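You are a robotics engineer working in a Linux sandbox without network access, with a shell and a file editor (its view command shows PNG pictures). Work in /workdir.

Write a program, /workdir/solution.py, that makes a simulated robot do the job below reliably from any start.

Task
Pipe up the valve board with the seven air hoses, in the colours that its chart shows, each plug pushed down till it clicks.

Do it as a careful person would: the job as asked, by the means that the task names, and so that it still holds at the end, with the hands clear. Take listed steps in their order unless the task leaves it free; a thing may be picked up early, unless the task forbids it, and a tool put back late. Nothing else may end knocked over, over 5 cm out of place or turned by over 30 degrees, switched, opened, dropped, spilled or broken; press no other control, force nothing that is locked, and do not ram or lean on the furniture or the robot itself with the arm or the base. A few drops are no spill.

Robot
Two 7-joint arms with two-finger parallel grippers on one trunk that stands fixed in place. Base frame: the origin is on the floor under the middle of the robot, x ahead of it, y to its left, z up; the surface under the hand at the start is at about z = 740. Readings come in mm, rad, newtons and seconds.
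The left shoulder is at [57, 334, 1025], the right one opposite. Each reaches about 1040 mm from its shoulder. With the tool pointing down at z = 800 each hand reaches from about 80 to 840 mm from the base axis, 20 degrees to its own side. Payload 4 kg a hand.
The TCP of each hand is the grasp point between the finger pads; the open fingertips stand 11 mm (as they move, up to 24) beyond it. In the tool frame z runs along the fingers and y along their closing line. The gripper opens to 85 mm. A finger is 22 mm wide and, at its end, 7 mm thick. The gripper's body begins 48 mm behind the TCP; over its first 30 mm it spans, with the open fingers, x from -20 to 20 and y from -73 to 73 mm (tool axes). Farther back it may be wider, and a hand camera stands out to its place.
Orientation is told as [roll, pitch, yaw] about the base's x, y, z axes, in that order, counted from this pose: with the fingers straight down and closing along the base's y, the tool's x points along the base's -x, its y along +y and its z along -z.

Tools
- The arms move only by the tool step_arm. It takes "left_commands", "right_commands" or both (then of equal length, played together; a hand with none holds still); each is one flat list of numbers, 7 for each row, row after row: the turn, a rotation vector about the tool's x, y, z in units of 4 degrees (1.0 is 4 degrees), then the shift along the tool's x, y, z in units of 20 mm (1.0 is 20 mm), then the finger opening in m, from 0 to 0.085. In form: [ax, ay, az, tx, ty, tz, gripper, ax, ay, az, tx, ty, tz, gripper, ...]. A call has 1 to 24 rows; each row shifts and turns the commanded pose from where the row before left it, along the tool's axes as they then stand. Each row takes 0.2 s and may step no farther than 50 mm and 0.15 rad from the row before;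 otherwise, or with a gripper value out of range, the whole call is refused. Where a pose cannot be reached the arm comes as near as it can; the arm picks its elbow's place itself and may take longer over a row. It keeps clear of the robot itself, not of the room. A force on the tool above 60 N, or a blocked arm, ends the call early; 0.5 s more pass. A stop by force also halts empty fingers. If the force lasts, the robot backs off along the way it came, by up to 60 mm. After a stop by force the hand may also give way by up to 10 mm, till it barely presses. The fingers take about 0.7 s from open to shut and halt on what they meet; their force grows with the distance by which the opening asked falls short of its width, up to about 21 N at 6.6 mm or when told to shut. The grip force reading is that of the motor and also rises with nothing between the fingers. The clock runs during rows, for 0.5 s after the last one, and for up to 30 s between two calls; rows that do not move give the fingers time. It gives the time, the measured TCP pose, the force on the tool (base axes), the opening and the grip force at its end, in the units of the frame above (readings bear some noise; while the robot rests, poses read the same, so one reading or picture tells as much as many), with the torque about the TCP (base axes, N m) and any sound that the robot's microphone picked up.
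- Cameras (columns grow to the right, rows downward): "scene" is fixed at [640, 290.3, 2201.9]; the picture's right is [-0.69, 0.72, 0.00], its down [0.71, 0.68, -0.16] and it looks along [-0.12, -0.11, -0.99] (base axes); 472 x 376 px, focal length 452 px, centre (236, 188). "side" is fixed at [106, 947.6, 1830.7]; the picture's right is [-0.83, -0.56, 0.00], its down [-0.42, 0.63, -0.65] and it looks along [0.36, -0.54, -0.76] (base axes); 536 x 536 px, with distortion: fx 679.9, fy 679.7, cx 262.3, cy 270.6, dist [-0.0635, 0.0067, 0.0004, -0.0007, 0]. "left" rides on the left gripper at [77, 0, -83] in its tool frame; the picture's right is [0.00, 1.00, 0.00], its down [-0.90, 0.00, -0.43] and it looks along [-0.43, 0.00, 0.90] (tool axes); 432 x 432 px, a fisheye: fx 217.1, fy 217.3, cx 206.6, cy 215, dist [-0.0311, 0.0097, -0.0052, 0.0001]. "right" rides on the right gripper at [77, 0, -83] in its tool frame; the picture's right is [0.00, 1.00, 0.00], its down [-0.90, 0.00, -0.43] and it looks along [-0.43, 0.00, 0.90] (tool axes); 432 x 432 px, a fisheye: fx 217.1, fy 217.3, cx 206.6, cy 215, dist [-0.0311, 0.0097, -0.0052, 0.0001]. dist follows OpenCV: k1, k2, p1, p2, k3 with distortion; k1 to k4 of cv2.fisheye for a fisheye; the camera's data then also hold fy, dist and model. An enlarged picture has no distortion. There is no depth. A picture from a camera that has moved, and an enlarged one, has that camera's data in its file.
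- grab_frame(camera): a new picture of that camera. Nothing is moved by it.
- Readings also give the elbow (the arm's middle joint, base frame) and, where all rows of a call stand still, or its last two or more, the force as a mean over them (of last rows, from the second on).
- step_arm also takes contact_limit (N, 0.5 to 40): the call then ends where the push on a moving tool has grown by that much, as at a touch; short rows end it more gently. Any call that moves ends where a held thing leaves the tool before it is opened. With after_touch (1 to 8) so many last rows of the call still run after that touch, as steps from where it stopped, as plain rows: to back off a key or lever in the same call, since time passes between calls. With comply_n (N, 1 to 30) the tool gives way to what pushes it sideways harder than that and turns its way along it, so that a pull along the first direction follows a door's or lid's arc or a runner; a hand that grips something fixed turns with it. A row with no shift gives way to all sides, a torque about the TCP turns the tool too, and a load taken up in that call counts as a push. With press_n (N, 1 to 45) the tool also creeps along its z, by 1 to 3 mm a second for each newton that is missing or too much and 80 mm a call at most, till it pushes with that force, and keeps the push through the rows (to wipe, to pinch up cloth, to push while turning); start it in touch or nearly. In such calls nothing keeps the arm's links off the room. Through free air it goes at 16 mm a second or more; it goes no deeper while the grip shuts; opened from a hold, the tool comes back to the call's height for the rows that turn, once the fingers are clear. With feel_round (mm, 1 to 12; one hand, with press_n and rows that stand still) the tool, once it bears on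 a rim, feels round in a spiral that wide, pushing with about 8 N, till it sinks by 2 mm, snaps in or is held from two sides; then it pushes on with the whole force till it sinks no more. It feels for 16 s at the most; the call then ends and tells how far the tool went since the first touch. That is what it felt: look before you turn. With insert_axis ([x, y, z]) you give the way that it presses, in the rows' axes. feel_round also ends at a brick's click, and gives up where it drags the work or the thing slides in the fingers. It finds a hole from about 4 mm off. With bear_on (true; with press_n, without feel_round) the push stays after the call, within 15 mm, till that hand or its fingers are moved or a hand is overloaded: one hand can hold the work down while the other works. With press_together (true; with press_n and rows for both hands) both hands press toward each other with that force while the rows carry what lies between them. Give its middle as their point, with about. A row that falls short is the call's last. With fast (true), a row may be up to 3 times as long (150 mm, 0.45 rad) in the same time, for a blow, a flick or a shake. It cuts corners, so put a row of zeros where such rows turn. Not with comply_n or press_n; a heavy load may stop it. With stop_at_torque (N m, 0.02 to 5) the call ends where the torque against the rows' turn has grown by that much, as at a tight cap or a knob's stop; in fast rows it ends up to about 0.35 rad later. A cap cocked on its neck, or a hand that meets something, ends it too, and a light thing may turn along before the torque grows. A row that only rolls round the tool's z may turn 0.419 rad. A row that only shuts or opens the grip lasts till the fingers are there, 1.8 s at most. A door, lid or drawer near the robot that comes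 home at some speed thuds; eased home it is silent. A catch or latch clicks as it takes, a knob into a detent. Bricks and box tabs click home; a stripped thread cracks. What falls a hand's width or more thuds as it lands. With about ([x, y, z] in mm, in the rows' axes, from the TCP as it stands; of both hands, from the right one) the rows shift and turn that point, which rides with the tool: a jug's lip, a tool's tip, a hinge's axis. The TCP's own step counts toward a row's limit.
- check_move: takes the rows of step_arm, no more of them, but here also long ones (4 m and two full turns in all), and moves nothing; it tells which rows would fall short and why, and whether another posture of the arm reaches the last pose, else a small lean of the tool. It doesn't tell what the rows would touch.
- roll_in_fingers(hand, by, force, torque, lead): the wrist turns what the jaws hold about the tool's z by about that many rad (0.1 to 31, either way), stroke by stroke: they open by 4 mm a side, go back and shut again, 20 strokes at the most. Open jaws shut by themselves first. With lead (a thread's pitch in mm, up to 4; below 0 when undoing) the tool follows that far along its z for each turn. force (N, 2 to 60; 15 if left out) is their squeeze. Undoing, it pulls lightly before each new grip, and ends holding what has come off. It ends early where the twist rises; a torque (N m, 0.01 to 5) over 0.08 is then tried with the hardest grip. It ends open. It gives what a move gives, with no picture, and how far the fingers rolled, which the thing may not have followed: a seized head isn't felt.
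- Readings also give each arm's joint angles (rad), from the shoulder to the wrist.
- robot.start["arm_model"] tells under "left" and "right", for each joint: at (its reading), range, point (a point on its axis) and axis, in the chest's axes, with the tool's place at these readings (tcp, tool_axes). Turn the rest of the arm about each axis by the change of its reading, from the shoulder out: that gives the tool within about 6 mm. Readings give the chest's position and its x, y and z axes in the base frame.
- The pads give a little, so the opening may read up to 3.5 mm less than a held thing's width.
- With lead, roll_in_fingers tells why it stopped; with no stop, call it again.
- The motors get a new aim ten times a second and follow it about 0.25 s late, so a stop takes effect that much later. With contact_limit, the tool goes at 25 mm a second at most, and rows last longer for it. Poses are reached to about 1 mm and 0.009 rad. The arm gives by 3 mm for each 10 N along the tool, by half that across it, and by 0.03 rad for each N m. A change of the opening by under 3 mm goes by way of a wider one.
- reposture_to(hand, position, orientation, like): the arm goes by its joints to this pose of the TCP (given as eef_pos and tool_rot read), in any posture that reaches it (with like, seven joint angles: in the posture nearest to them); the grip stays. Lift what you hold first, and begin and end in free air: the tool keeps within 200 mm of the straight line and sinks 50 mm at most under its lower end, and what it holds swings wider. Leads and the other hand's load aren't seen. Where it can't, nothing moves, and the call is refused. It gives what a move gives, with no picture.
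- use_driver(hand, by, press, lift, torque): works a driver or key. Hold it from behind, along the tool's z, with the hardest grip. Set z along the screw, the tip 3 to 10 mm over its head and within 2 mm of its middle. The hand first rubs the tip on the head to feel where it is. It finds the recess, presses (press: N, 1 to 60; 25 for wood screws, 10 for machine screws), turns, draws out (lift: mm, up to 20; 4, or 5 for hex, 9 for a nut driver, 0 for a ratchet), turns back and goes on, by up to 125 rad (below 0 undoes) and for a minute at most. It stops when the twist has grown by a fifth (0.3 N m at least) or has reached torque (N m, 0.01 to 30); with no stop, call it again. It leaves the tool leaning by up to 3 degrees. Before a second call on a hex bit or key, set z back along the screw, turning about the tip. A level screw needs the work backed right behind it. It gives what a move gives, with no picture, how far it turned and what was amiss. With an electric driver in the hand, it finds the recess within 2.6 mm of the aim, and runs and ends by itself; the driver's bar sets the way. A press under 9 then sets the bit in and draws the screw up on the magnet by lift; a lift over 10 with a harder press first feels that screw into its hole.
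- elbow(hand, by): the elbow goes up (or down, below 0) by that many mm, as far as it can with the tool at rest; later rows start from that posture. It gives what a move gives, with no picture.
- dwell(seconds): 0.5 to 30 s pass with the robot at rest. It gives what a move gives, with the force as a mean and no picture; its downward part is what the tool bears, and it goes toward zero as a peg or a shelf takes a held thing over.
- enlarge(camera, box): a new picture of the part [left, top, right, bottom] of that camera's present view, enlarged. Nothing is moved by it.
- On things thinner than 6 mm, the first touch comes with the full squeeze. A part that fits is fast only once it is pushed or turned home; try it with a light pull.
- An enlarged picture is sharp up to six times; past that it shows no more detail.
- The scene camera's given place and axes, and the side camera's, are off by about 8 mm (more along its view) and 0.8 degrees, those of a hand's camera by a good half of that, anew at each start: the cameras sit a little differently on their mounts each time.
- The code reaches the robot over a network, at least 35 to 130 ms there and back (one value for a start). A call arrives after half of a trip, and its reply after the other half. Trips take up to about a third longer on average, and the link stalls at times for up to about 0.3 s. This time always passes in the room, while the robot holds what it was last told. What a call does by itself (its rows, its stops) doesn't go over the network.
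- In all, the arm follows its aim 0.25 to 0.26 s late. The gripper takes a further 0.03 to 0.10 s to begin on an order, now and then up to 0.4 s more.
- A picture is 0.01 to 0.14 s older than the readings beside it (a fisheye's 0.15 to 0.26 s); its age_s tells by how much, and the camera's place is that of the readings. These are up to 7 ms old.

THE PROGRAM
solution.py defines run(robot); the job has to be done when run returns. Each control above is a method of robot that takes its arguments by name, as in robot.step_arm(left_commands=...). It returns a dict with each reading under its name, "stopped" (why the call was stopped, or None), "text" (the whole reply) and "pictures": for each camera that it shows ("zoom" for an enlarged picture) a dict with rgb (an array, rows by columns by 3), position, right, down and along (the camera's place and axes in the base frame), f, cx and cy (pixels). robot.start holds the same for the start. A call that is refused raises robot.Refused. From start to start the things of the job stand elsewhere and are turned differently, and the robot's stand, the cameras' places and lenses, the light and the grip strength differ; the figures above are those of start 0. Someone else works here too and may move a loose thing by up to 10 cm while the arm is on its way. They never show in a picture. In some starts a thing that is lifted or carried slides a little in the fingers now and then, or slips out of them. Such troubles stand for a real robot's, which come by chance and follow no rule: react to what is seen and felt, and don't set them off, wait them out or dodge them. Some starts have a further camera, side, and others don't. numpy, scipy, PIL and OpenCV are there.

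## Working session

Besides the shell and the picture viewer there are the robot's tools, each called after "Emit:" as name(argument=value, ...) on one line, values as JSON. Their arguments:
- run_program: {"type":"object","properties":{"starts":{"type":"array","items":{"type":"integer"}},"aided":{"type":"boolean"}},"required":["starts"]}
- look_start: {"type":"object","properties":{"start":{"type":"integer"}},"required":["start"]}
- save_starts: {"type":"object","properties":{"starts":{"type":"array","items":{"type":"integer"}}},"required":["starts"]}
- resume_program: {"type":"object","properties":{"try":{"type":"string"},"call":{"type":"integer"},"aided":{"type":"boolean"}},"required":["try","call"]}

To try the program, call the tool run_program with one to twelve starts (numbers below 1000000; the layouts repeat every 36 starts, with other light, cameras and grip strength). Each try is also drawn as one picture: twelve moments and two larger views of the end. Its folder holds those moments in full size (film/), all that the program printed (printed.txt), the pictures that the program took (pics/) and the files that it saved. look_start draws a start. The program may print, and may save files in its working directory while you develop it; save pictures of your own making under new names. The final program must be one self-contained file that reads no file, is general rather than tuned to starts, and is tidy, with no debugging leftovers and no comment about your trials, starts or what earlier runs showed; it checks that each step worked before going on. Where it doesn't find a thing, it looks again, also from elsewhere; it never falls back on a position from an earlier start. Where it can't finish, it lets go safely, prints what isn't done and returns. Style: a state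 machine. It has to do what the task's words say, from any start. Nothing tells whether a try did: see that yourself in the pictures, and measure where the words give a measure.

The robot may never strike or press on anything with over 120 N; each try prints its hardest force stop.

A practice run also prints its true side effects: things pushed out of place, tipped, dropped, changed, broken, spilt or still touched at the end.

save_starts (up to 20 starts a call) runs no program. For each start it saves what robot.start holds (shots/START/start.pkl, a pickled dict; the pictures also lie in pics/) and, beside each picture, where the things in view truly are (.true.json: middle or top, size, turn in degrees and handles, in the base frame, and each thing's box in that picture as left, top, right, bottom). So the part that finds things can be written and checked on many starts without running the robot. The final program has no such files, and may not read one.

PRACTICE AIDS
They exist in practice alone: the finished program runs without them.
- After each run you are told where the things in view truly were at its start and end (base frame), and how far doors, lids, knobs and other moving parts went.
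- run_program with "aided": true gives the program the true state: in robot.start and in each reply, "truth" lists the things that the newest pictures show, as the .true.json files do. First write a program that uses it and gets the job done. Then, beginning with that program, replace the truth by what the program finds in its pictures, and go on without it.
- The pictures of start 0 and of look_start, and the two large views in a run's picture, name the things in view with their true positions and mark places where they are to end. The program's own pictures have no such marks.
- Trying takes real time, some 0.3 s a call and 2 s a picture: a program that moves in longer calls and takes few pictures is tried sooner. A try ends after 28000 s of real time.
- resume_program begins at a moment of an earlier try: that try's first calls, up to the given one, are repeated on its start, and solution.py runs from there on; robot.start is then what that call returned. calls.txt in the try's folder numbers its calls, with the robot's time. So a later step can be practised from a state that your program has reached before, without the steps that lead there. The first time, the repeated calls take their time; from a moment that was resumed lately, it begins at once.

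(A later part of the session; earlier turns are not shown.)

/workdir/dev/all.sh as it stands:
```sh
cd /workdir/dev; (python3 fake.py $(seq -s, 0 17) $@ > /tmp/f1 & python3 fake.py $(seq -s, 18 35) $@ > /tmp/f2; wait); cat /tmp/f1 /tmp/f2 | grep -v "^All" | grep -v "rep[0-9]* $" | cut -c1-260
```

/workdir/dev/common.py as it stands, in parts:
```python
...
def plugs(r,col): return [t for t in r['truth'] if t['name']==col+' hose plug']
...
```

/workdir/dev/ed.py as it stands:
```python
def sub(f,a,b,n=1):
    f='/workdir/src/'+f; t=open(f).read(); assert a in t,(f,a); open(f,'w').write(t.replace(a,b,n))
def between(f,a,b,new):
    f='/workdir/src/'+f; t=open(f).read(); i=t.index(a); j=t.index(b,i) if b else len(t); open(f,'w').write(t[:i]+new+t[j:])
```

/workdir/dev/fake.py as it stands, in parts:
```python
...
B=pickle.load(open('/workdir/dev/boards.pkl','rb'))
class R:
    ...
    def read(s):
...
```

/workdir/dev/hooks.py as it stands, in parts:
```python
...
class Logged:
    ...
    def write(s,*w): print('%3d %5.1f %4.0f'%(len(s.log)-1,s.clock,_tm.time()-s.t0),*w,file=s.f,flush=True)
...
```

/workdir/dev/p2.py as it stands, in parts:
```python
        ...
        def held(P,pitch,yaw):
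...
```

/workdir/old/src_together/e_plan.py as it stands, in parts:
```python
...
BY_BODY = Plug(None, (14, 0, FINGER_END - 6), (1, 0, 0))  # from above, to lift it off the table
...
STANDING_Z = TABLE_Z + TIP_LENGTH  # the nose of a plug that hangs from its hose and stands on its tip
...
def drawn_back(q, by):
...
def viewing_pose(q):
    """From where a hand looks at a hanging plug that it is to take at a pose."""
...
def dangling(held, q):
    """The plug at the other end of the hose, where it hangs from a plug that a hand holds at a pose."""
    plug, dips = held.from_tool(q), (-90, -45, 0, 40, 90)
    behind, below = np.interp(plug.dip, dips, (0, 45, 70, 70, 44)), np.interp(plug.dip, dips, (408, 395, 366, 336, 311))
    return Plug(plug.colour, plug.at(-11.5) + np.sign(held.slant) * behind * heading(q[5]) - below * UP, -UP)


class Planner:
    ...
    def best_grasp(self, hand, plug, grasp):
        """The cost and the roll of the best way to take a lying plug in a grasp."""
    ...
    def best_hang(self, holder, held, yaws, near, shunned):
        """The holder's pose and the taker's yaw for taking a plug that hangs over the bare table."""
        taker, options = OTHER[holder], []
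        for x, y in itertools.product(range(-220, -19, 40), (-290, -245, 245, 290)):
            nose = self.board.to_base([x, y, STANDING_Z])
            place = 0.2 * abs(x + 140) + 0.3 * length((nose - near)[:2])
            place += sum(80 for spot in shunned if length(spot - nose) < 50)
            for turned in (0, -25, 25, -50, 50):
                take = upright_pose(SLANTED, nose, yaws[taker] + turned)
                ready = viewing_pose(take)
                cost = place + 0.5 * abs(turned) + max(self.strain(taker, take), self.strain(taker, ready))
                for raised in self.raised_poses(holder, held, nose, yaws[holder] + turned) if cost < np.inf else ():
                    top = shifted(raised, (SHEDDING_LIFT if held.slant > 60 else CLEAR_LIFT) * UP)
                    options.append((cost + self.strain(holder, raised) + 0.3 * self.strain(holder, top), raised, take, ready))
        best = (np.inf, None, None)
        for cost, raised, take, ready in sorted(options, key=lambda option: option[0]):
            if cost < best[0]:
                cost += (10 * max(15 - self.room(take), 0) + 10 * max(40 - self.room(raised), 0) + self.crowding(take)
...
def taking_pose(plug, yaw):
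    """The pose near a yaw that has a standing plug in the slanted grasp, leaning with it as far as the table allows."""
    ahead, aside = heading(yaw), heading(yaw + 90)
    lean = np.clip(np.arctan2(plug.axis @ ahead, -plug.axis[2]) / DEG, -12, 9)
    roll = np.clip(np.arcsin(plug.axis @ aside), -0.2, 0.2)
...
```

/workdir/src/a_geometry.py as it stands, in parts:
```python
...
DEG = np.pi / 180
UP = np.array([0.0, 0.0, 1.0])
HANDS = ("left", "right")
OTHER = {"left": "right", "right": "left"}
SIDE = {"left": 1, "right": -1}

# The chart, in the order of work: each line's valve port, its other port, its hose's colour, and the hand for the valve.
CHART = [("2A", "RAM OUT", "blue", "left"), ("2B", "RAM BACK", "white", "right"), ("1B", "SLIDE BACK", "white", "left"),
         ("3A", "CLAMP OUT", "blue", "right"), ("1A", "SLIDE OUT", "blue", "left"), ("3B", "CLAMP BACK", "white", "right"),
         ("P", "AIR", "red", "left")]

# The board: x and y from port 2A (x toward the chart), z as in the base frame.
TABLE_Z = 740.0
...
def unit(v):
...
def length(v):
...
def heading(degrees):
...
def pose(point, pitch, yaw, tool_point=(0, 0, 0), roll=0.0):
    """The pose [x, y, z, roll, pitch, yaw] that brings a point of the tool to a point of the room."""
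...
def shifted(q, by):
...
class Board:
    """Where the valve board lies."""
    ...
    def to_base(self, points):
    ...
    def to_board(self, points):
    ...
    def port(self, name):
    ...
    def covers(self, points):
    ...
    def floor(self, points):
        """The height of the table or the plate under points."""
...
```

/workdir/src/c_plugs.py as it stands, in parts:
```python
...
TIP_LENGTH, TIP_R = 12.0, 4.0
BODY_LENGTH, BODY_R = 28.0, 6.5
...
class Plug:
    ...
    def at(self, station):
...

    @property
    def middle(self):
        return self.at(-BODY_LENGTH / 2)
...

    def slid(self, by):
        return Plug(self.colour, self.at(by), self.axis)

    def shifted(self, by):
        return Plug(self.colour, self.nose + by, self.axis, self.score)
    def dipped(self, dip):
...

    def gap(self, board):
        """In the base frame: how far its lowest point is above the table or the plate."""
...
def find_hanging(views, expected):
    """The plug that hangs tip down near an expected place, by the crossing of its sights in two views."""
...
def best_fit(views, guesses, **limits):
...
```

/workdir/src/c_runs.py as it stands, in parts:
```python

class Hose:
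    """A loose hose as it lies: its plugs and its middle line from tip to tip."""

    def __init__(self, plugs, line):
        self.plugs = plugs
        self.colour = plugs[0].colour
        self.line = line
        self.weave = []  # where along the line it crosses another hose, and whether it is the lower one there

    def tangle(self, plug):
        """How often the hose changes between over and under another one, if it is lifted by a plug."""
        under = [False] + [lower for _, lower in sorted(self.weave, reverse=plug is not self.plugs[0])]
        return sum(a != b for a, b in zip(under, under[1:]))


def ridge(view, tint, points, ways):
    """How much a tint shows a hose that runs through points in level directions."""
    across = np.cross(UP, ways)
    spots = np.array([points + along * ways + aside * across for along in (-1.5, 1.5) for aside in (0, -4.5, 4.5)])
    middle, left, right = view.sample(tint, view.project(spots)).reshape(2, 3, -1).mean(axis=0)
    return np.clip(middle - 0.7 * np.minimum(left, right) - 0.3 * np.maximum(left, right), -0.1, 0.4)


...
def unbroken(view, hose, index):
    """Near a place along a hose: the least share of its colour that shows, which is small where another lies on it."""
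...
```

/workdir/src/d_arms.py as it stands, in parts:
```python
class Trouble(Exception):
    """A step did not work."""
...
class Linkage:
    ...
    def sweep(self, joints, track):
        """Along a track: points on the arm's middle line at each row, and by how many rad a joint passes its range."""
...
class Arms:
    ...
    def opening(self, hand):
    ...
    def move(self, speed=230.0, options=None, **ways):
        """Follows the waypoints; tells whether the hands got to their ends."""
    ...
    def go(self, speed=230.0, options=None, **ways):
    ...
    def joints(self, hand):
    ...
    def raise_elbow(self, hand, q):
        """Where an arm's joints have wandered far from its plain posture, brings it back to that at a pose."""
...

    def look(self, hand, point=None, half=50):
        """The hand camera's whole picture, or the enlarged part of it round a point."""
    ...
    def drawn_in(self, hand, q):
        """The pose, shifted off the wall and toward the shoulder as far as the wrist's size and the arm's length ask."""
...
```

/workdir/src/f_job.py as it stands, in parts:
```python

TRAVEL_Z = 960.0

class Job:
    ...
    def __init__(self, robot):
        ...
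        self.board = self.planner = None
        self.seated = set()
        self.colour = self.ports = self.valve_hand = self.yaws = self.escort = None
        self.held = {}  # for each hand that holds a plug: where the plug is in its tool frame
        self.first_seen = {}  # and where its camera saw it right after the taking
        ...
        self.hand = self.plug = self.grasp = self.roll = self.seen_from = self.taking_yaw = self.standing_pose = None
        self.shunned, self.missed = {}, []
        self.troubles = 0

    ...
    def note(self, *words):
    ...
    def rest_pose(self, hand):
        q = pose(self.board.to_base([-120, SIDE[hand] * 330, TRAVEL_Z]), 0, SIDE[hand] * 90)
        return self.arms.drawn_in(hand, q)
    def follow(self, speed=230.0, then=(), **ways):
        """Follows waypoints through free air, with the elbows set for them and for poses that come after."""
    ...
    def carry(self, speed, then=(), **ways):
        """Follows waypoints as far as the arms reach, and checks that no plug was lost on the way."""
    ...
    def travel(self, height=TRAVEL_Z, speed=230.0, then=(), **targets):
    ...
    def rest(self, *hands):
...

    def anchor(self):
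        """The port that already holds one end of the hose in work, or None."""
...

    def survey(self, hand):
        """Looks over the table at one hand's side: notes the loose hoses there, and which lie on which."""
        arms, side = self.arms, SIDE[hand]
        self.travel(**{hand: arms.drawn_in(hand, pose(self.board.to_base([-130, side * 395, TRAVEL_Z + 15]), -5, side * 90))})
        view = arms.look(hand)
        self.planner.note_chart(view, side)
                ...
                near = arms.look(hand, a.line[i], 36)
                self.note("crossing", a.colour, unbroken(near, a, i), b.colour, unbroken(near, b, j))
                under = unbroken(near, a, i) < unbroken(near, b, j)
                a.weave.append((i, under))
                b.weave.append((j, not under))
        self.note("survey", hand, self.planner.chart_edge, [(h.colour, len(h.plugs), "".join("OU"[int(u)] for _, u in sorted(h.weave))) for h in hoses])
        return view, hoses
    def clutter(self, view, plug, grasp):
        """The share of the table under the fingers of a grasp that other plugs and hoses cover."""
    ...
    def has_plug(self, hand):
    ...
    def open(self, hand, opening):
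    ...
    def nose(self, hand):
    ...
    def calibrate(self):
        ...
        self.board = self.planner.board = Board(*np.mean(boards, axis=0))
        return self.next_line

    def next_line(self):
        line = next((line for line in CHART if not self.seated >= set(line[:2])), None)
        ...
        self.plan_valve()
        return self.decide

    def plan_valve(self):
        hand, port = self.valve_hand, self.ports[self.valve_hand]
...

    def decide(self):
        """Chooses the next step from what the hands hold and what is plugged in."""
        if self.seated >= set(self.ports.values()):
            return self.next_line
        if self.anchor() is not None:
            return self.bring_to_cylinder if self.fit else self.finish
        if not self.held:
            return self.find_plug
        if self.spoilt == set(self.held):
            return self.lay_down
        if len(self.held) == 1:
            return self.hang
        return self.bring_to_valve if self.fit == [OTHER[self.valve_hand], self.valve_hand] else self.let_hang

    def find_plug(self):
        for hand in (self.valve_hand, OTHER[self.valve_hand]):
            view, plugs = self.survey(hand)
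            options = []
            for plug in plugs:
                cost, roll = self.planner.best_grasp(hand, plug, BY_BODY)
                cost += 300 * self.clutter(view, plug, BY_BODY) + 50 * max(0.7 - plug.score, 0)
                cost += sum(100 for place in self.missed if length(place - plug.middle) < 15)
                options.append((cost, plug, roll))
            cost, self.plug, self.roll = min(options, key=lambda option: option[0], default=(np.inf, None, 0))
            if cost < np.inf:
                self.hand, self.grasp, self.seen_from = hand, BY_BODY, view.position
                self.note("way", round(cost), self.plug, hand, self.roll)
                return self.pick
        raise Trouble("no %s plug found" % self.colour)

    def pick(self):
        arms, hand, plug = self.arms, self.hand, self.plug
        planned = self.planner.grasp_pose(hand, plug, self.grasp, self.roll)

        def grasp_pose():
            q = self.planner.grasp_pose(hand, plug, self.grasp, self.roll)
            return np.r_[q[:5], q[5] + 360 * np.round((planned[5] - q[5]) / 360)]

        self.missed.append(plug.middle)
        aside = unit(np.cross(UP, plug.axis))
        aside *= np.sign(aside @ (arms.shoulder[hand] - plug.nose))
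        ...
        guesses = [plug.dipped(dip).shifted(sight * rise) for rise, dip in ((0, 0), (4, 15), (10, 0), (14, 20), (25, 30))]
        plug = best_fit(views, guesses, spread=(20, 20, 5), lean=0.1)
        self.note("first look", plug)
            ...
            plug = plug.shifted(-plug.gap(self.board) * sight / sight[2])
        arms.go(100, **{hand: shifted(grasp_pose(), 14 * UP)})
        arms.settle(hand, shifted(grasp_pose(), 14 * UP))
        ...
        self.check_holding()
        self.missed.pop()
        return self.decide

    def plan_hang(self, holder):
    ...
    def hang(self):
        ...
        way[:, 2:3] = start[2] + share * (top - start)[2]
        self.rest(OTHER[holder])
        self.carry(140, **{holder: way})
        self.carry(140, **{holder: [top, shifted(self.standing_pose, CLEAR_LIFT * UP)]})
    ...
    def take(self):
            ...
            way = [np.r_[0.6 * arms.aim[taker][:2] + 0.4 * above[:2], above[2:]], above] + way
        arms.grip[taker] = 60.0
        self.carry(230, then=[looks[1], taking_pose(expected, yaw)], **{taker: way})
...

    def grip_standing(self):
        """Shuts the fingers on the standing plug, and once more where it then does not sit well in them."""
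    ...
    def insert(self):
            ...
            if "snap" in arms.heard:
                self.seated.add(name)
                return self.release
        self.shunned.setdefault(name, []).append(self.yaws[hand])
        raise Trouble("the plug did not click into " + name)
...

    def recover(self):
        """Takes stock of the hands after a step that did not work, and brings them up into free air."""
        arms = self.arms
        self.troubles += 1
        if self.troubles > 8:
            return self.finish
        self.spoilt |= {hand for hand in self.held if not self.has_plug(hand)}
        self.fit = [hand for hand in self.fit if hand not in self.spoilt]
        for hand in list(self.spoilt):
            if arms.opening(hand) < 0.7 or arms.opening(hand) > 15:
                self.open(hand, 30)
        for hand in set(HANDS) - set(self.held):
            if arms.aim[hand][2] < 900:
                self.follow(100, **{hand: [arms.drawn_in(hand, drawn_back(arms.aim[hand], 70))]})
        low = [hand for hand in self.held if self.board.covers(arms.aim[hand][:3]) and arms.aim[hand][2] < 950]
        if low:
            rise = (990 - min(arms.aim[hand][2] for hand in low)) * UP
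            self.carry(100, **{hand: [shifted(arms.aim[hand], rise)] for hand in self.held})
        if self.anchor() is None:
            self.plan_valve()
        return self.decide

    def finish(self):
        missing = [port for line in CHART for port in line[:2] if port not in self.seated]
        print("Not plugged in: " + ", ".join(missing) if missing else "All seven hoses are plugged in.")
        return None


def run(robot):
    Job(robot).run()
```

View /workdir/v/m.png

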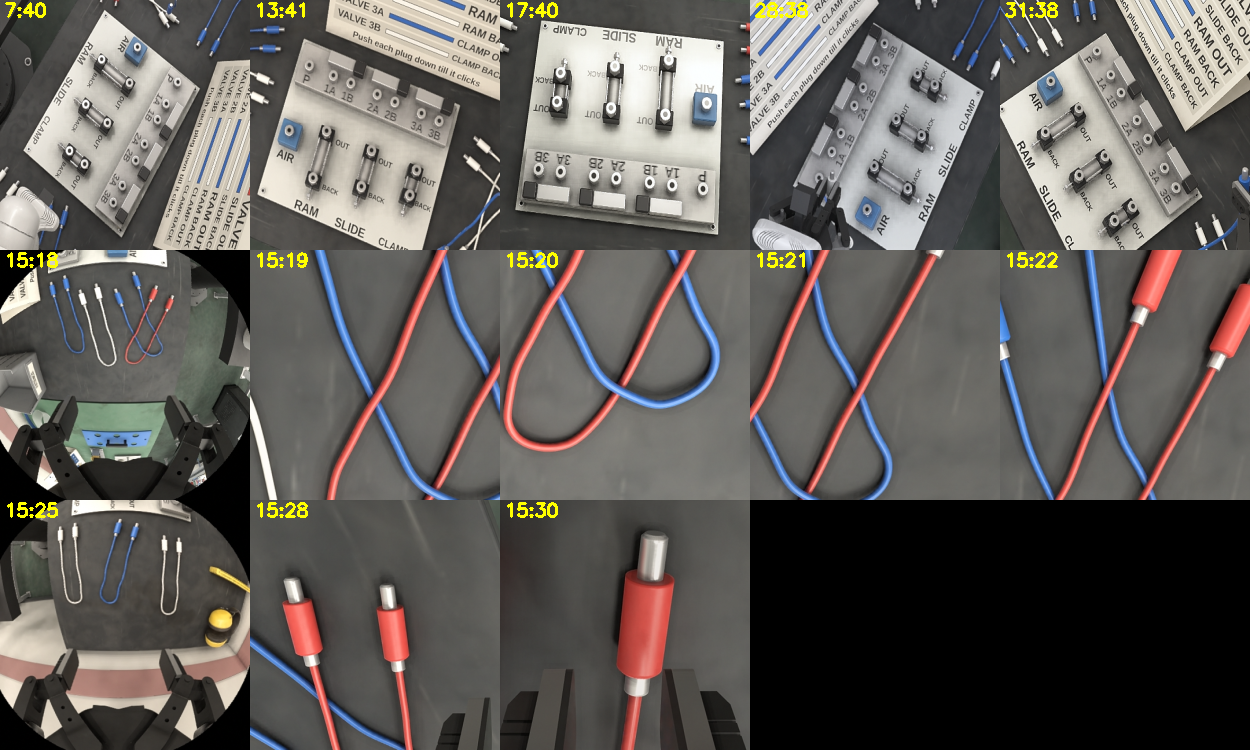

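```bash
cd /workdir && cat > /tmp/e.py <<'E'
from ed import *
between('a_geometry.py','# The chart, in the order','# The board: x','''# The chart, in the order of work: each line's valve port, its other port, its hose's colour, and the hand for the valve.
CHART = [("2A", "RAM OUT", "blue", "left"), ("2B", "RAM BACK", "white", "right"), ("1B", "SLIDE BACK", "white", "left"),
         ("1A", "SLIDE OUT", "blue", "left"), ("3A", "CLAMP OUT", "blue", "right"), ("P", "AIR", "red", "left"),
         ("3B", "CLAMP BACK", "white", "right")]

''')
between('c_runs.py','class Hose','def ridge','''class Hose:
    """A loose hose as it lies: its plugs and its middle line from tip to tip."""

    def __init__(self, plugs, line):
        self.plugs = plugs
        self.colour = plugs[0].colour
        self.line = line
        self.weave = []  # where along the line it crosses another hose, whether it is the lower one there, and that hose

    def tangle(self, plug):
        """How often the hose changes between over and under another one, if it is lifted by a plug."""
        weave = sorted(self.weave, key=lambda crossing: crossing[0], reverse=plug is not self.plugs[0])
        under = [False] + [lower for _, lower, _ in weave]
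        return sum(a != b for a, b in zip(under, under[1:]))

    def extra_tangle(self, plug):
        """How much more tangled the lift by a plug is than the best one for this hose or one that it crosses."""
        hoses = [self] + [other for _, _, other in self.weave]
        return self.tangle(plug) ** 2 - min(hose.tangle(end) for hose in hoses for end in hose.plugs) ** 2


''')
sub('f_job.py','''                a.weave.append((i, under))
                b.weave.append((j, not under))''','''                a.weave.append((i, under, b))
                b.weave.append((j, not under, a))''')
sub('f_job.py','''                self.note("crossing", a.colour, unbroken(near, a, i), b.colour, unbroken(near, b, j))\n''','')
sub('f_job.py','for _, u in sorted(h.weave)','for _, u, _ in sorted(h.weave, key=lambda c: c[0])')
between('f_job.py','    def next_line(self):','    def plan_valve','')
sub('f_job.py','return self.next_line\n\n','return self.decide\n\n')
between('f_job.py','    def decide(self):','    def pick(self):','''    def decide(self):
        """Chooses the next step from what the hands hold and what is plugged in."""
        if self.anchor() is not None:
            return self.bring_to_cylinder if self.fit else self.finish
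        if not self.held:
            return self.find_plug if self.waiting() else self.finish
        if self.spoilt == set(self.held):
            return self.lay_down
        if len(self.held) == 1:
            return self.hang
        return self.bring_to_valve if self.fit == [OTHER[self.valve_hand], self.valve_hand] else self.let_hang

    def find_plug(self):
        """Chooses the next line and a plug for it: inner ports first, and of crossed hoses the one that comes out best."""
        waiting, options = self.waiting(), []
        for hand in HANDS:
            self.arms.raise_elbow(hand, self.arms.aim[hand])
        for hand in (waiting[0][3], OTHER[waiting[0][3]]):
            self.rest(OTHER[hand])
            view, hoses = self.survey(hand)
            for hose, (rank, line) in itertools.product(hoses, enumerate(waiting)):
                for plug in hose.plugs if hose.colour == line[2] else ():
                    cost, roll = self.planner.best_grasp(hand, plug, BY_BODY)
                    cost += 300 * self.clutter(view, plug, BY_BODY) + 50 * max(0.7 - plug.score, 0)
                    cost += 150 * (len(hose.plugs) < 2) + sum(100 for place in self.missed if length(place - plug.middle) < 15)
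                    cost += 50 * hose.extra_tangle(plug) - 40 * bool(hose.weave) + 100 * (hand != line[3])
                    cost += 30 * rank + sum(300 for inner in waiting[:rank] if inner[3] == line[3])
                    options.append((cost, line, hand, plug, roll, view, [other.line for other in hoses if other is not hose]))
            best = min(options, key=lambda option: option[0], default=[np.inf])
            if best[0] < 120:
                break
        if best[0] == np.inf:
            raise Trouble("no plug is found to take")
        _, (valve, other, _, self.valve_hand), self.hand, self.plug, self.roll, view, self.planner.loose = best
        self.ports, self.grasp, self.seen_from = {self.valve_hand: valve, OTHER[self.valve_hand]: other}, BY_BODY, view.position
        self.note("way", round(best[0]), self.plug, self.hand, self.roll)
        self.plan_valve()
        self.rest(OTHER[self.hand])
        return self.pick

''')
between('f_job.py','    def anchor(self):','    def survey','''    def waiting(self):
        """The lines of the chart that are not begun."""
        return [line for line in CHART if line[0] not in self.seated]

    def anchor(self):
        """The valve port that holds one end of a hose whose other end is still loose, or None."""
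        return next((self.board.port(a) for a, b, _, _ in CHART if a in self.seated and b not in self.seated), None)

''')
sub('f_job.py','self.colour = self.ports','self.ports')
sub('f_job.py','''                self.seated.add(name)
''','''                self.seated.add(name)
                self.troubles, self.missed = 0, []
''')
# pick
between('f_job.py','        plug = best_fit(views, guesses, spread','        arms.go(100, **{hand: shifted(grasp_pose(), 14','''        plug = best_fit(views, guesses, spread=(20, 20, 5), lean=0.1).grounded(self.board, views[-1].position)
        self.note("first look", plug)
        if plug.score < 0.5:
            raise Trouble("the plug is not where it lay")
        arms.go(**{hand: [shifted(grasp_pose(), 60 * UP), shifted(grasp_pose(), 30 * UP)]})
        views.append(arms.look(hand, plug.middle))
        plug = best_fit(views, [plug, plug.dipped(0).grounded(self.board, views[0].position)])
        plug = plug.grounded(self.board, views[-1].position)
        self.note("second look", plug)
        if plug.score < 0.4:
            raise Trouble("the two looks at the plug disagree")
''')
between('c_plugs.py','    def gap(self, board):','    @property\n    def slant','''    def grounded(self, board, eye):
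        """In the base frame: moved along its line of sight onto the table or the plate, unless it is well above them."""
        ends = np.array([self.at(station) for station in (TIP_LENGTH, 0, -BODY_LENGTH)])
        gap = np.min(ends[:, 2] - np.array([TIP_R, BODY_R, BODY_R]) * np.cos(self.dip * DEG) - board.floor(ends))
        return self.shifted(-gap * (eye - self.nose) / (eye - self.nose)[2]) if gap < 4 else self

''')
between('c_plugs.py','    def slid(self, by):','    def shifted(self','')
# take
between('f_job.py','        arms.grip[taker] = 60.0','    def grip_standing','''        arms.grip[taker], self.way_out[taker] = 60.0, [looks[1], *way[-2::-1]]
        self.carry(230, then=[looks[1], taking_pose(expected, yaw)], **{taker: way})
        views = [arms.look(taker, expected.middle, 90)]
        self.note("expected", expected)
        for count in range(1, 7):
            self.carry(230, **{taker: [looks[count % 2]]})
            views = [views[-1], arms.look(taker, expected.middle, 90)]
            plug = find_hanging(views, expected)
            self.note("taker sees", plug)
            stands, off = plug.score > 0.55 and plug.nose[2] < STANDING_Z + 5, (plug.nose - expected.nose) * [1, 1, 0]
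            if stands and (count > 3 or plug.dip > 80 and length(off) < 45):
                self.hand, self.plug = taker, plug
                return self.grip_standing
            if stands or count % 2 == 0:
                shift = 0.7 * off + UP * np.clip((85 - plug.dip) / 0.7, 0, 8) if stands else -5 * UP
                self.carry(15, **{holder: [shifted(arms.aim[holder], shift)]})
                expected = expected.shifted(shift * [1, 1, 0])
                looks = [arms.drawn_in(taker, shifted(q, shift * [1, 1, 0])) for q in looks]
                views = [arms.look(taker, expected.middle, 90)]
        raise Trouble("no plug is seen to stand under the hose")

''')
sub('f_job.py','''                self.missed.pop()
                self.carry(50,''','''                self.missed.pop()
                self.way_out.clear()
                self.carry(50,''')
sub('f_job.py','        self.shunned, self.missed = {}, []\n','        self.way_out = {}  # for a hand that has come to take a standing plug: its way back\n        self.shunned, self.missed = {}, []\n')
sub('e_plan.py','(408, 395, 366, 336, 311)','(412, 400, 368, 335, 308)')
sub('e_plan.py','/ DEG, -12, 9)','/ DEG, -6, 9)')
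sub('e_plan.py','        self.seated = set()\n','        self.seated = set()\n        self.loose = []  # the middle lines of the other hoses at the side where one is taken\n')
sub('e_plan.py','''itertools.product(range(-220, -19, 40), (-290, -245, 245, 290)):''','''itertools.product(range(-220, -19, 25), (-300, -250, 250, 300)):''')
sub('e_plan.py','''            place += sum(80 for spot in shunned if length(spot - nose) < 50)
''','''            place += sum(80 for spot in shunned if length(spot - nose) < 50)
            place += sum(max(55 - np.linalg.norm(line - nose, axis=1).min(), 0) for line in self.loose)
''')
between('f_job.py','    def recover(self):','\n\ndef run','''    def recover(self):
        """Takes stock of the hands after a step that did not work, and brings them up into free air."""
        arms = self.arms
        self.troubles += 1
        if self.troubles > 10:
            return self.finish
        self.spoilt |= {hand for hand in self.held if not self.has_plug(hand)}
        self.fit = [hand for hand in self.fit if hand not in self.spoilt]
        for hand in list(self.held):
            if hand in self.way_out or not 0.7 < arms.opening(hand) < 15:
                self.open(hand, 30)
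        if "other arm" in arms.reading["text"]:
            arms.part()
        for hand in set(HANDS) - set(self.held):
            if arms.aim[hand][2] < 900:
                way = [drawn_back(arms.aim[hand], 50), *self.way_out.pop(hand, [drawn_back(arms.aim[hand], 70)])]
                self.follow(100, **{hand: [arms.drawn_in(hand, q) for q in way]})
        self.way_out.clear()
        low = [hand for hand in self.held if self.board.covers(arms.aim[hand][:3]) and arms.aim[hand][2] < 950]
        if low:
            rise = (990 - min(arms.aim[hand][2] for hand in low)) * UP
            self.carry(100, **{hand: [shifted(arms.aim[hand], rise)] for hand in self.held})
        if self.held and self.anchor() is None:
            self.plan_valve()
        return self.decide

    def finish(self):
        missing = [port for line in CHART for port in line[:2] if port not in self.seated]
        print("Not plugged in: " + ", ".join(missing) if missing else "All seven hoses are plugged in.")
        return None
''')
sub('d_arms.py','    def look(self, hand','''    def part(self):
        """Moves the hands apart where the arms have come too near each other; a low hand goes no lower."""
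        a, b = (self.linkage[hand].sweep(self.joints(hand), [self.aim[hand]])[0][0] for hand in HANDS)
        i, j = np.unravel_index(np.linalg.norm(a[:, None] - b, axis=2).argmin(), (len(a), len(b)))
        for hand in sorted(HANDS, key=lambda hand: -self.aim[hand][2]):
            q = shifted(self.aim[hand], 45 * SIDE[hand] * unit(a[i] - b[j]))
            q[2] = max(q[2], min(self.aim[hand][2], 1000))
            self.move(100, **{hand: self.drawn_in(hand, q)})

    def look(self, hand''')
E
PYTHONPATH=dev python3 /tmp/e.py && ./build.sh && cat dev/fake.py
```

```text
1690 solution.py
# kinematic dry run of the whole job with made-up perception: reports reach/joint/wall/gap problems
from lib import *
import sys
Plug.__repr__=lambda p:'<%s az%.0f>'%(p.nose.round(),azimuth(p.axis))
B=pickle.load(open('/workdir/dev/boards.pkl','rb'))
class R:
    Refused=KeyError
    def __init__(s,st):
        s.start=shot(st); s.k={h:Linkage(s.start,h) for h in HANDS}; s.j={h:np.array(s.start[h+'_joint angles']) for h in HANDS}
        s.q={h:np.r_[s.start[h+'_eef_pos'],np.degrees(s.start[h+'_tool_rot'])] for h in HANDS}; s.t=0; s.bad={}; s.at={}; s.tag=''
    def read(s):
        r={'stopped':None,'text':'heard: snap','pictures':{}}
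        for h in HANDS: r.update({h+'_eef_pos':s.q[h][:3],h+'_tool_rot':np.radians(s.q[h][3:]),h+'_joint angles':s.j[h],h+'_opening':12.8,h+'_wrist_force':np.zeros(3)})
        return r
    def flag(s,what,v):
        if v>s.bad.get((s.tag,what),0): s.at[(s.tag,what)]=[s.q[h].round() for h in HANDS]+[s.k[h].placed(s.j[h])[0][3].round() for h in HANDS]
        s.bad[(s.tag,what)]=max(s.bad.get((s.tag,what),0),round(v))
    def step_arm(s,**k):
        rows={h:np.reshape(k[h+'_commands'],(-1,7)) for h in HANDS if h+'_commands' in k}
        for i in range(len(next(iter(rows.values())))):
            for h,r in rows.items():
                A=tool_axes(s.q[h][3:]); p=s.q[h][:3]+A@r[i,3:6]*20; A=A@turn(r[i,:3]*4*DEG)
                assert length(r[i,3:6])*20<=50 and length(r[i,:3])*4*DEG<=.15,(s.tag,r[i])
                s.q[h]=np.r_[p,Rotation.from_matrix(A*[-1,1,-1]).as_euler('xyz',degrees=True)]; s.j[h]=s.k[h].follow(s.j[h],s.q[h])
                P=s.k[h].placed(s.j[h])[0]; L=s.k[h].limits; over=np.maximum(L[:,0]-s.j[h],s.j[h]-L[:,1])
                if over.max()>0: s.flag(h[0]+'j%d'%(over.argmax()+1),over.max()/DEG)
                if length(P[7]-p)>3: s.flag(h[0]+'reach',length(P[7]-p))
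                if P[3,1]<s.job.board.origin[1]+WALL_Y+85: s.flag('wall',s.job.board.origin[1]+WALL_Y+85-P[3,1])
                if s.job.planner.room(s.q[h])<0 and not s.tag.endswith(('insert','release')): s.flag(h[0]+'room',-s.job.planner.room(s.q[h]))
            g=hands_gap(*s.q.values())
            if g<15: s.flag('hands',15-g)
            a,b=[np.vstack([np.linspace(P[1],P[3],8),np.linspace(P[3],P[5],8),np.linspace(P[5],P[5]+.6*(P[7]-P[5]),5)]) for P in (s.k[h].placed(s.j[h])[0] for h in HANDS)]
            g=np.linalg.norm(a[:,None]-b,axis=2).min()
            if g<135: s.flag("arms",135-g)
            J=s.job
            if len(J.held)==2:
                e=[J.held[h].from_tool(s.q[h]).at(-60) for h in HANDS]
                if length(e[0]-e[1])>318: s.flag('taut',length(e[0]-e[1]))
            if len(J.held)==1 and J.arms.grip[OTHER[next(iter(J.held))]]>0 and s.tag.endswith('take'):
                h=next(iter(J.held)); d=dangling(J.held[h],s.q[h]); line=d.nose+UP*np.arange(40,300,10)[:,None]
                g=(np.linalg.norm(line[:,None]-hand_balls(s.q[OTHER[h]])[2:],axis=2)-HAND_BALLS[2:,3]).min()
                if g<0: s.flag('hose',-g)
            s.t+=.2
        s.t+=.6; return s.read()
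    def reposture_to(s,hand,position,orientation,like):
        s.q[hand]=np.r_[position,np.degrees(orientation)]; s.j[hand]=np.array(like); s.t+=1.5; s.nrep=getattr(s,'nrep',0)+1
        for _ in range(5): s.j[hand]=s.k[hand].follow(s.j[hand],s.q[hand])
        return s.read()
    def dwell(s,**k): return s.read()
    grab_frame=dwell
class V: position=np.array([0,0,1000.])
def same(views,p,**k):
    p=p[0] if isinstance(p,list) else p
    return Plug(p.colour,p.nose,p.axis,1.0)
import lib
lib.fit_plug=lib.best_fit=lib.find_hanging=same
lib.fit_taken=lambda v,p,q:same(0,p.to_tool(q)); lib.fit_carried=lambda v,p:p
def true_plugs(st):
    H={}
    for f in glob.glob('/workdir/shots/%d/pics/*.true.json'%st):
        T=json.load(open(f)); T=T if isinstance(T,list) else T.get('things',T)
        for t in T:
            if 'hose plug' in t['name']:
                a=heading(t['yaw']+90); a*=-np.sign(a[1]*(t['centre'][1]-B[st][1])); H[tuple(t['centre'])]=Plug(t['name'].split()[0],t['centre']+11.5*a,a,1)
    P=list(H.values()); b=Board(*B[st]); rg=np.random.default_rng(st)
    for c,side,n in (('blue',1,2),('blue',-1,1),('white',1,1),('white',-1,2),('red',1,1)):
        Q=[p for p in P if p.colour==c and side*(p.nose[1]-B[st][1])>0]; P=[p for p in P if p not in Q]
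        Q=[p for i,p in enumerate(Q) if all(length(p.nose-o.nose)>5 for o in Q[:i])]
        while len(Q)<2*n:
            x=rg.uniform(-260,30); Q+=[Plug(c,b.to_base([x+d,side*250,746.5]),heading(-side*90+rg.uniform(-12,12)),1) for d in (0,40)]
        P+=Q
    return P
def dry(st,verbose=False):
    r=R(st); j=r.job=Job(r); P=true_plugs(st); j.arms.look=lambda *a,**k:V; j.clutter=lambda *a:0
    def survey(h):
        j.rest(h); j.planner.chart_edge={1:130,-1:130}
        return V,[p for p in P if p.colour==j.colour and SIDE[h]*(p.nose[1]-B[st][1])>0]
    j.survey=survey; j.calibrate=j.next_line; lib.find_board=lambda v:(Board(*B[st]),1)
    def note(*w):
        if w[0]=='state':
            r.tag=(j.ports[j.valve_hand] if j.ports else '')+' '+w[1]
            if w[1]=='pick':
                near=sorted([p for p in P if p.colour==j.colour],key=lambda p:length(p.nose-j.plug.nose))[:2]
                if len(near)>1 and length(near[1].nose-j.plug.nose)>60: near=near[:1]
                for p in near: P.remove(p)
        elif w[0]=='TROUBLE' or verbose and w[0] in verbose: print('  ',r.tag,*w)
    j.note=note; t=time.time(); j.run(); print(st,np.round(B[st][:2]),'t%.0f cpu%.0f rep%d'%(r.t,time.time()-t,getattr(r,'nrep',0)),'; '.join('%s %s %d'%(*k,v) for k,v in r.bad.items())[:700])
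    if 'at' in verbose:
        for k,v in r.at.items():
            if r.bad[k]>20: print('    ',k,r.bad[k],*v)
if __name__=='__main__':
    np.set_printoptions(precision=0)
    for st in sys.argv[1].split(','): dry(int(st),sys.argv[2:])
```

```bash
cd /workdir && python3 - <<'E'
t=open('dev/fake.py').read()
a=t.index('    def survey(h):'); b=t.index('    def note(*w):')
t=t[:a]+'''    def survey(h):
        j.travel(**{h:j.arms.drawn_in(h,pose(j.board.to_base([-130,SIDE[h]*395,975]),-5,SIDE[h]*90))}); j.planner.chart_edge={1:130,-1:130}
        Q=[p for p in P if SIDE[h]*(p.nose[1]-B[st][1])>0]
        if 'cross' in verbose and h==j.waiting()[0][3] and any(p.colour==j.waiting()[0][2] and p not in Q for p in P): Q=[]
        return V,[Hose([p,p],np.array([p.at(-s) for s in range(0,200,10)])) for p in Q]
    j.survey=survey; j.calibrate=j.decide; lib.find_board=lambda v:(Board(*B[st]),1)
'''+t[b:]
t=t.replace('p.colour==j.colour','p.colour==j.plug.colour')
open('dev/fake.py','w').write(t)
E
cd dev; (python3 fake.py 2,8,1 | cut -c1-300 & python3 fake.py 2,8,1 cross | cut -c1-400; wait)
```

```text
All seven hoses are plugged in.
2 [700.  64.] t715 cpu9 rep8 2A bring_to_valve rj7 3
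All seven hoses are plugged in.
8 [596. -32.] t705 cpu8 rep4 
All seven hoses are plugged in.
1 [752. 112.] t727 cpu9 rep14 2A bring_to_valve rj7 8; 1B bring_to_valve rj7 1; 1A hang hands 15; 1A take hands 96; 1A take arms 94; 1A take hose 38; 1A bring_to_valve rj7 4; P bring_to_valve rj7 34
All seven hoses are plugged in.
2 [700.  64.] t715 cpu9 rep4 
All seven hoses are plugged in.
8 [596. -32.] t716 cpu9 rep7 2A bring_to_cylinder hands 11; 2A insert hands 8; 2A release hands 11
All seven hoses are plugged in.
1 [752. 112.] t741 cpu9 rep19 2A bring_to_valve rj7 1; 1B bring_to_valve rj7 9; 1A hang hands 15; 1A take hands 96; 1A take arms 94; 1A take hose 38; 1A bring_to_valve wall 2; P bring_to_valve rj7 28
```

```bash
cd /workdir/dev; sed -i 's/if r.bad\[k\]>20: print/if r.bad[k]>9: print/' fake.py; (python3 fake.py 1 hang line at | grep -E "1A|  P|\('P" | cut -c1-220 & python3 fake.py 8 cross hang line cylinder at | grep -E "2A" | cut -c1-220; wait)
```

```text
   3A find_plug line 2A left 270 -5 [-77. -64. 225.]
   2A hang hang left [ 553.  200. 1153.    0.   55.   97.] -5.0
   2A let_hang hang right [ 501.  200. 1071.    0.  -30.   20.] 295.0
   2A bring_to_cylinder cylinder RAM OUT -49 -39
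   2A find_plug line 3B right -270 -25 [-115.   96.  190.]
8 [596. -32.] t716 cpu9 rep7 2A bring_to_cylinder hands 11; 2A insert hands 8; 2A release hands 11
     ('2A bring_to_cylinder', 'hands') 11 [476. 298. 960.  -0.   0.  90.] [491.  55. 872.  -0. -30. -49.] [ 212.  391. 1412.] [ 295.  -93. 1281.]
     ('2A release', 'hands') 11 [476. 298. 960.  -0.   0.  90.] [480.  68. 865.  -0. -30. -49.] [ 212.  391. 1412.] [ 292.  -83. 1274.]
   1B find_plug line 1A left 300 10 [-146. -122.  150.]
   1A hang hang left [ 586. -156. 1153.    0.   55.  103.] -15.0
   1A let_hang hang right [ 553. -174. 1081.    0.  -15.  -15.] 275.0
   1A find_plug line 3A right -300 5 [-115.   96.  190.]
   P hang hang left [ 539.  345. 1153.    0.   55.  114.] 25.0
   P let_hang hang right [ 507. -165. 1081.    0.  -15.  -25.] 250.0
   P find_plug line 3B right -300 -10 [-115.   96.  190.]
1 [752. 112.] t727 cpu9 rep14 2A bring_to_valve rj7 8; 1B bring_to_valve rj7 1; 1A hang hands 15; 1A take hands 96; 1A take arms 94; 1A take hose 38; 1A bring_to_valve rj7 4; P bring_to_valve rj7 34
     ('1A hang', 'hands') 15 [ 581. -152. 1263.    0.   55.  103.] [ 632. -218.  960.   -0.    0.  -90.] [ 299.  302. 1370.] [ 323. -182. 1318.]
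     ('1A take', 'hands') 96 [ 586. -156. 1153.    0.   55.  103.] [ 585. -162.  911.   -0.  -13.  -68.] [ 318.  322. 1357.] [ 264. -111. 1321.]
     ('1A take', 'arms') 94 [ 586. -156. 1153.    0.   55.  103.] [ 585. -162.  911.   -0.  -13.  -68.] [ 318.  322. 1357.] [ 264. -111. 1321.]
     ('1A take', 'hose') 38 [ 586. -156. 1153.    0.   55.  103.] [ 585. -162.  911.   -0.  -13.  -68.] [ 318.  322. 1357.] [ 264. -111. 1321.]
     ('P bring_to_valve', 'rj7') 34 [ 561. -160. 1003.    0.  -30.  -60.] [ 411. -294. 1153.    0.  -30.   25.] [ 236.  147. 1360.] [ -43. -364. 1431.]
```

```bash
cd /workdir && cat > /tmp/e.py <<'E'
from ed import *
sub('f_job.py','TRAVEL_Z = 960.0','TRAVEL_Z = 965.0')
sub('f_job.py','pose(self.board.to_base([-120, SIDE[hand] * 330, TRAVEL_Z]), 0, SIDE[hand] * 90)','pose(self.board.to_base([-130, SIDE[hand] * 390, TRAVEL_Z + 10]), -5, SIDE[hand] * 90)')
sub('f_job.py','''        self.travel(**{hand: arms.drawn_in(hand, pose(self.board.to_base([-130, side * 395, TRAVEL_Z + 15]), -5, side * 90))})
''','')
sub('f_job.py','''            self.arms.raise_elbow(hand, self.arms.aim[hand])
        for hand in (waiting[0][3], OTHER[waiting[0][3]]):
            self.rest(OTHER[hand])
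''','''            self.arms.raise_elbow(hand, self.arms.aim[hand])
        for hand in (waiting[0][3], OTHER[waiting[0][3]]):
''')
sub('f_job.py','''        waiting, options = self.waiting(), []
''','''        waiting, options = self.waiting(), []
        self.rest(*HANDS)
''')
sub('f_job.py','''        self.plan_valve()
        self.rest(OTHER[self.hand])
''','''        self.plan_valve()
''')
sub('f_job.py','''        self.rest(OTHER[holder])
        self.carry(140, **{holder: way})''','''        taker, place = OTHER[holder], dangling(self.held[holder], self.standing_pose)
        if self.board.to_board(place.nose)[1] * SIDE[holder] > 0:
            self.rest(taker)
        else:
            ready = viewing_pose(taking_pose(place, self.taking_yaw))
            self.travel(**{taker: arms.drawn_in(taker, shifted(ready, 60 * UP - 70 * heading(ready[5])))})
        self.carry(140, **{holder: way})''')
sub('e_plan.py','''        taker, options = OTHER[holder], []
        for x, y in itertools.product(range(-220, -19, 25), (-300, -250, 250, 300)):
            nose = self.board.to_base([x, y, STANDING_Z])''','''        taker, options = OTHER[holder], []
        side = np.sign(self.board.to_board(near)[1] + 170 * SIDE[holder])
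        for x, y in itertools.product(range(-220, -19, 25), (245, 275, 305)):
            nose = self.board.to_base([x, side * y, STANDING_Z])''')
E
PYTHONPATH=dev python3 /tmp/e.py && ./build.sh && sed -i 's/j.travel(\*\*{h:j.arms.drawn_in(h,pose(j.board.to_base(\[-130,SIDE\[h\]\*395,975\]),-5,SIDE\[h\]\*90))}); //' dev/fake.py && bash dev/all.sh | cut -c1-200 | head -20
```

```text
1694 solution.py
0 [696. 112.] t706 cpu8 rep6 P take rj7 1
   2A let_hang TROUBLE there is no place where both hands reach the hose
   2A let_hang TROUBLE there is no place where both hands reach the hose
   2A let_hang TROUBLE there is no place where both hands reach the hose
   2A let_hang TROUBLE there is no place where both hands reach the hose
   2A let_hang TROUBLE there is no place where both hands reach the hose
   2A let_hang TROUBLE there is no place where both hands reach the hose
   2A let_hang TROUBLE there is no place where both hands reach the hose
   2A let_hang TROUBLE there is no place where both hands reach the hose
   2A let_hang TROUBLE there is no place where both hands reach the hose
   2A let_hang TROUBLE there is no place where both hands reach the hose
   2A let_hang TROUBLE there is no place where both hands reach the hose
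Not plugged in: 2A, RAM OUT, 2B, RAM BACK, 1B, SLIDE BACK, 1A, SLIDE OUT, 3A, CLAMP OUT, P, AIR, 3B, CLAMP BACK
19 [604.  12.] t719 cpu8 rep12 3B hang wall 12
33 [604. -44.] t707 cpu8 rep8 3B hang wall 14
```

```bash
cd /workdir && cat > /tmp/e.py <<'E'
from ed import *
sub('e_plan.py','''itertools.product(range(-220, -19, 25), (245, 275, 305)):
            nose = self.board.to_base([x, side * y, STANDING_Z])''','''itertools.product(range(-220, -19, 25), (245, 275, 305, -245, -275)):
            nose = self.board.to_base([x, side * y, STANDING_Z])''')
sub('e_plan.py','place = 0.2 * abs(x + 140) + 0.3 * length((nose - near)[:2])','place = 0.2 * abs(x + 140) + 0.3 * length((nose - near)[:2]) + 200 * (y < 0)')
E
PYTHONPATH=dev python3 /tmp/e.py && ./build.sh && cd dev && (python3 fake.py 1,0 | cut -c1-300 & python3 fake.py 1,0 cross | cut -c1-400; wait)
```

```text
1694 solution.py
All seven hoses are plugged in.
1 [752. 112.] t720 cpu9 rep13 2A bring_to_valve rj7 5; 1B bring_to_valve rj7 1; 1A bring_to_valve rj7 1; P bring_to_valve rj7 19
All seven hoses are plugged in.
0 [696. 112.] t706 cpu8 rep6 P take rj7 1
All seven hoses are plugged in.
1 [752. 112.] t718 cpu8 rep12 P grip_standing lroom 4; P bring_to_valve rj7 19
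All seven hoses are plugged in.
0 [696. 112.] t739 cpu9 rep12 1B bring_to_valve rj7 8; P take rj7 2
```

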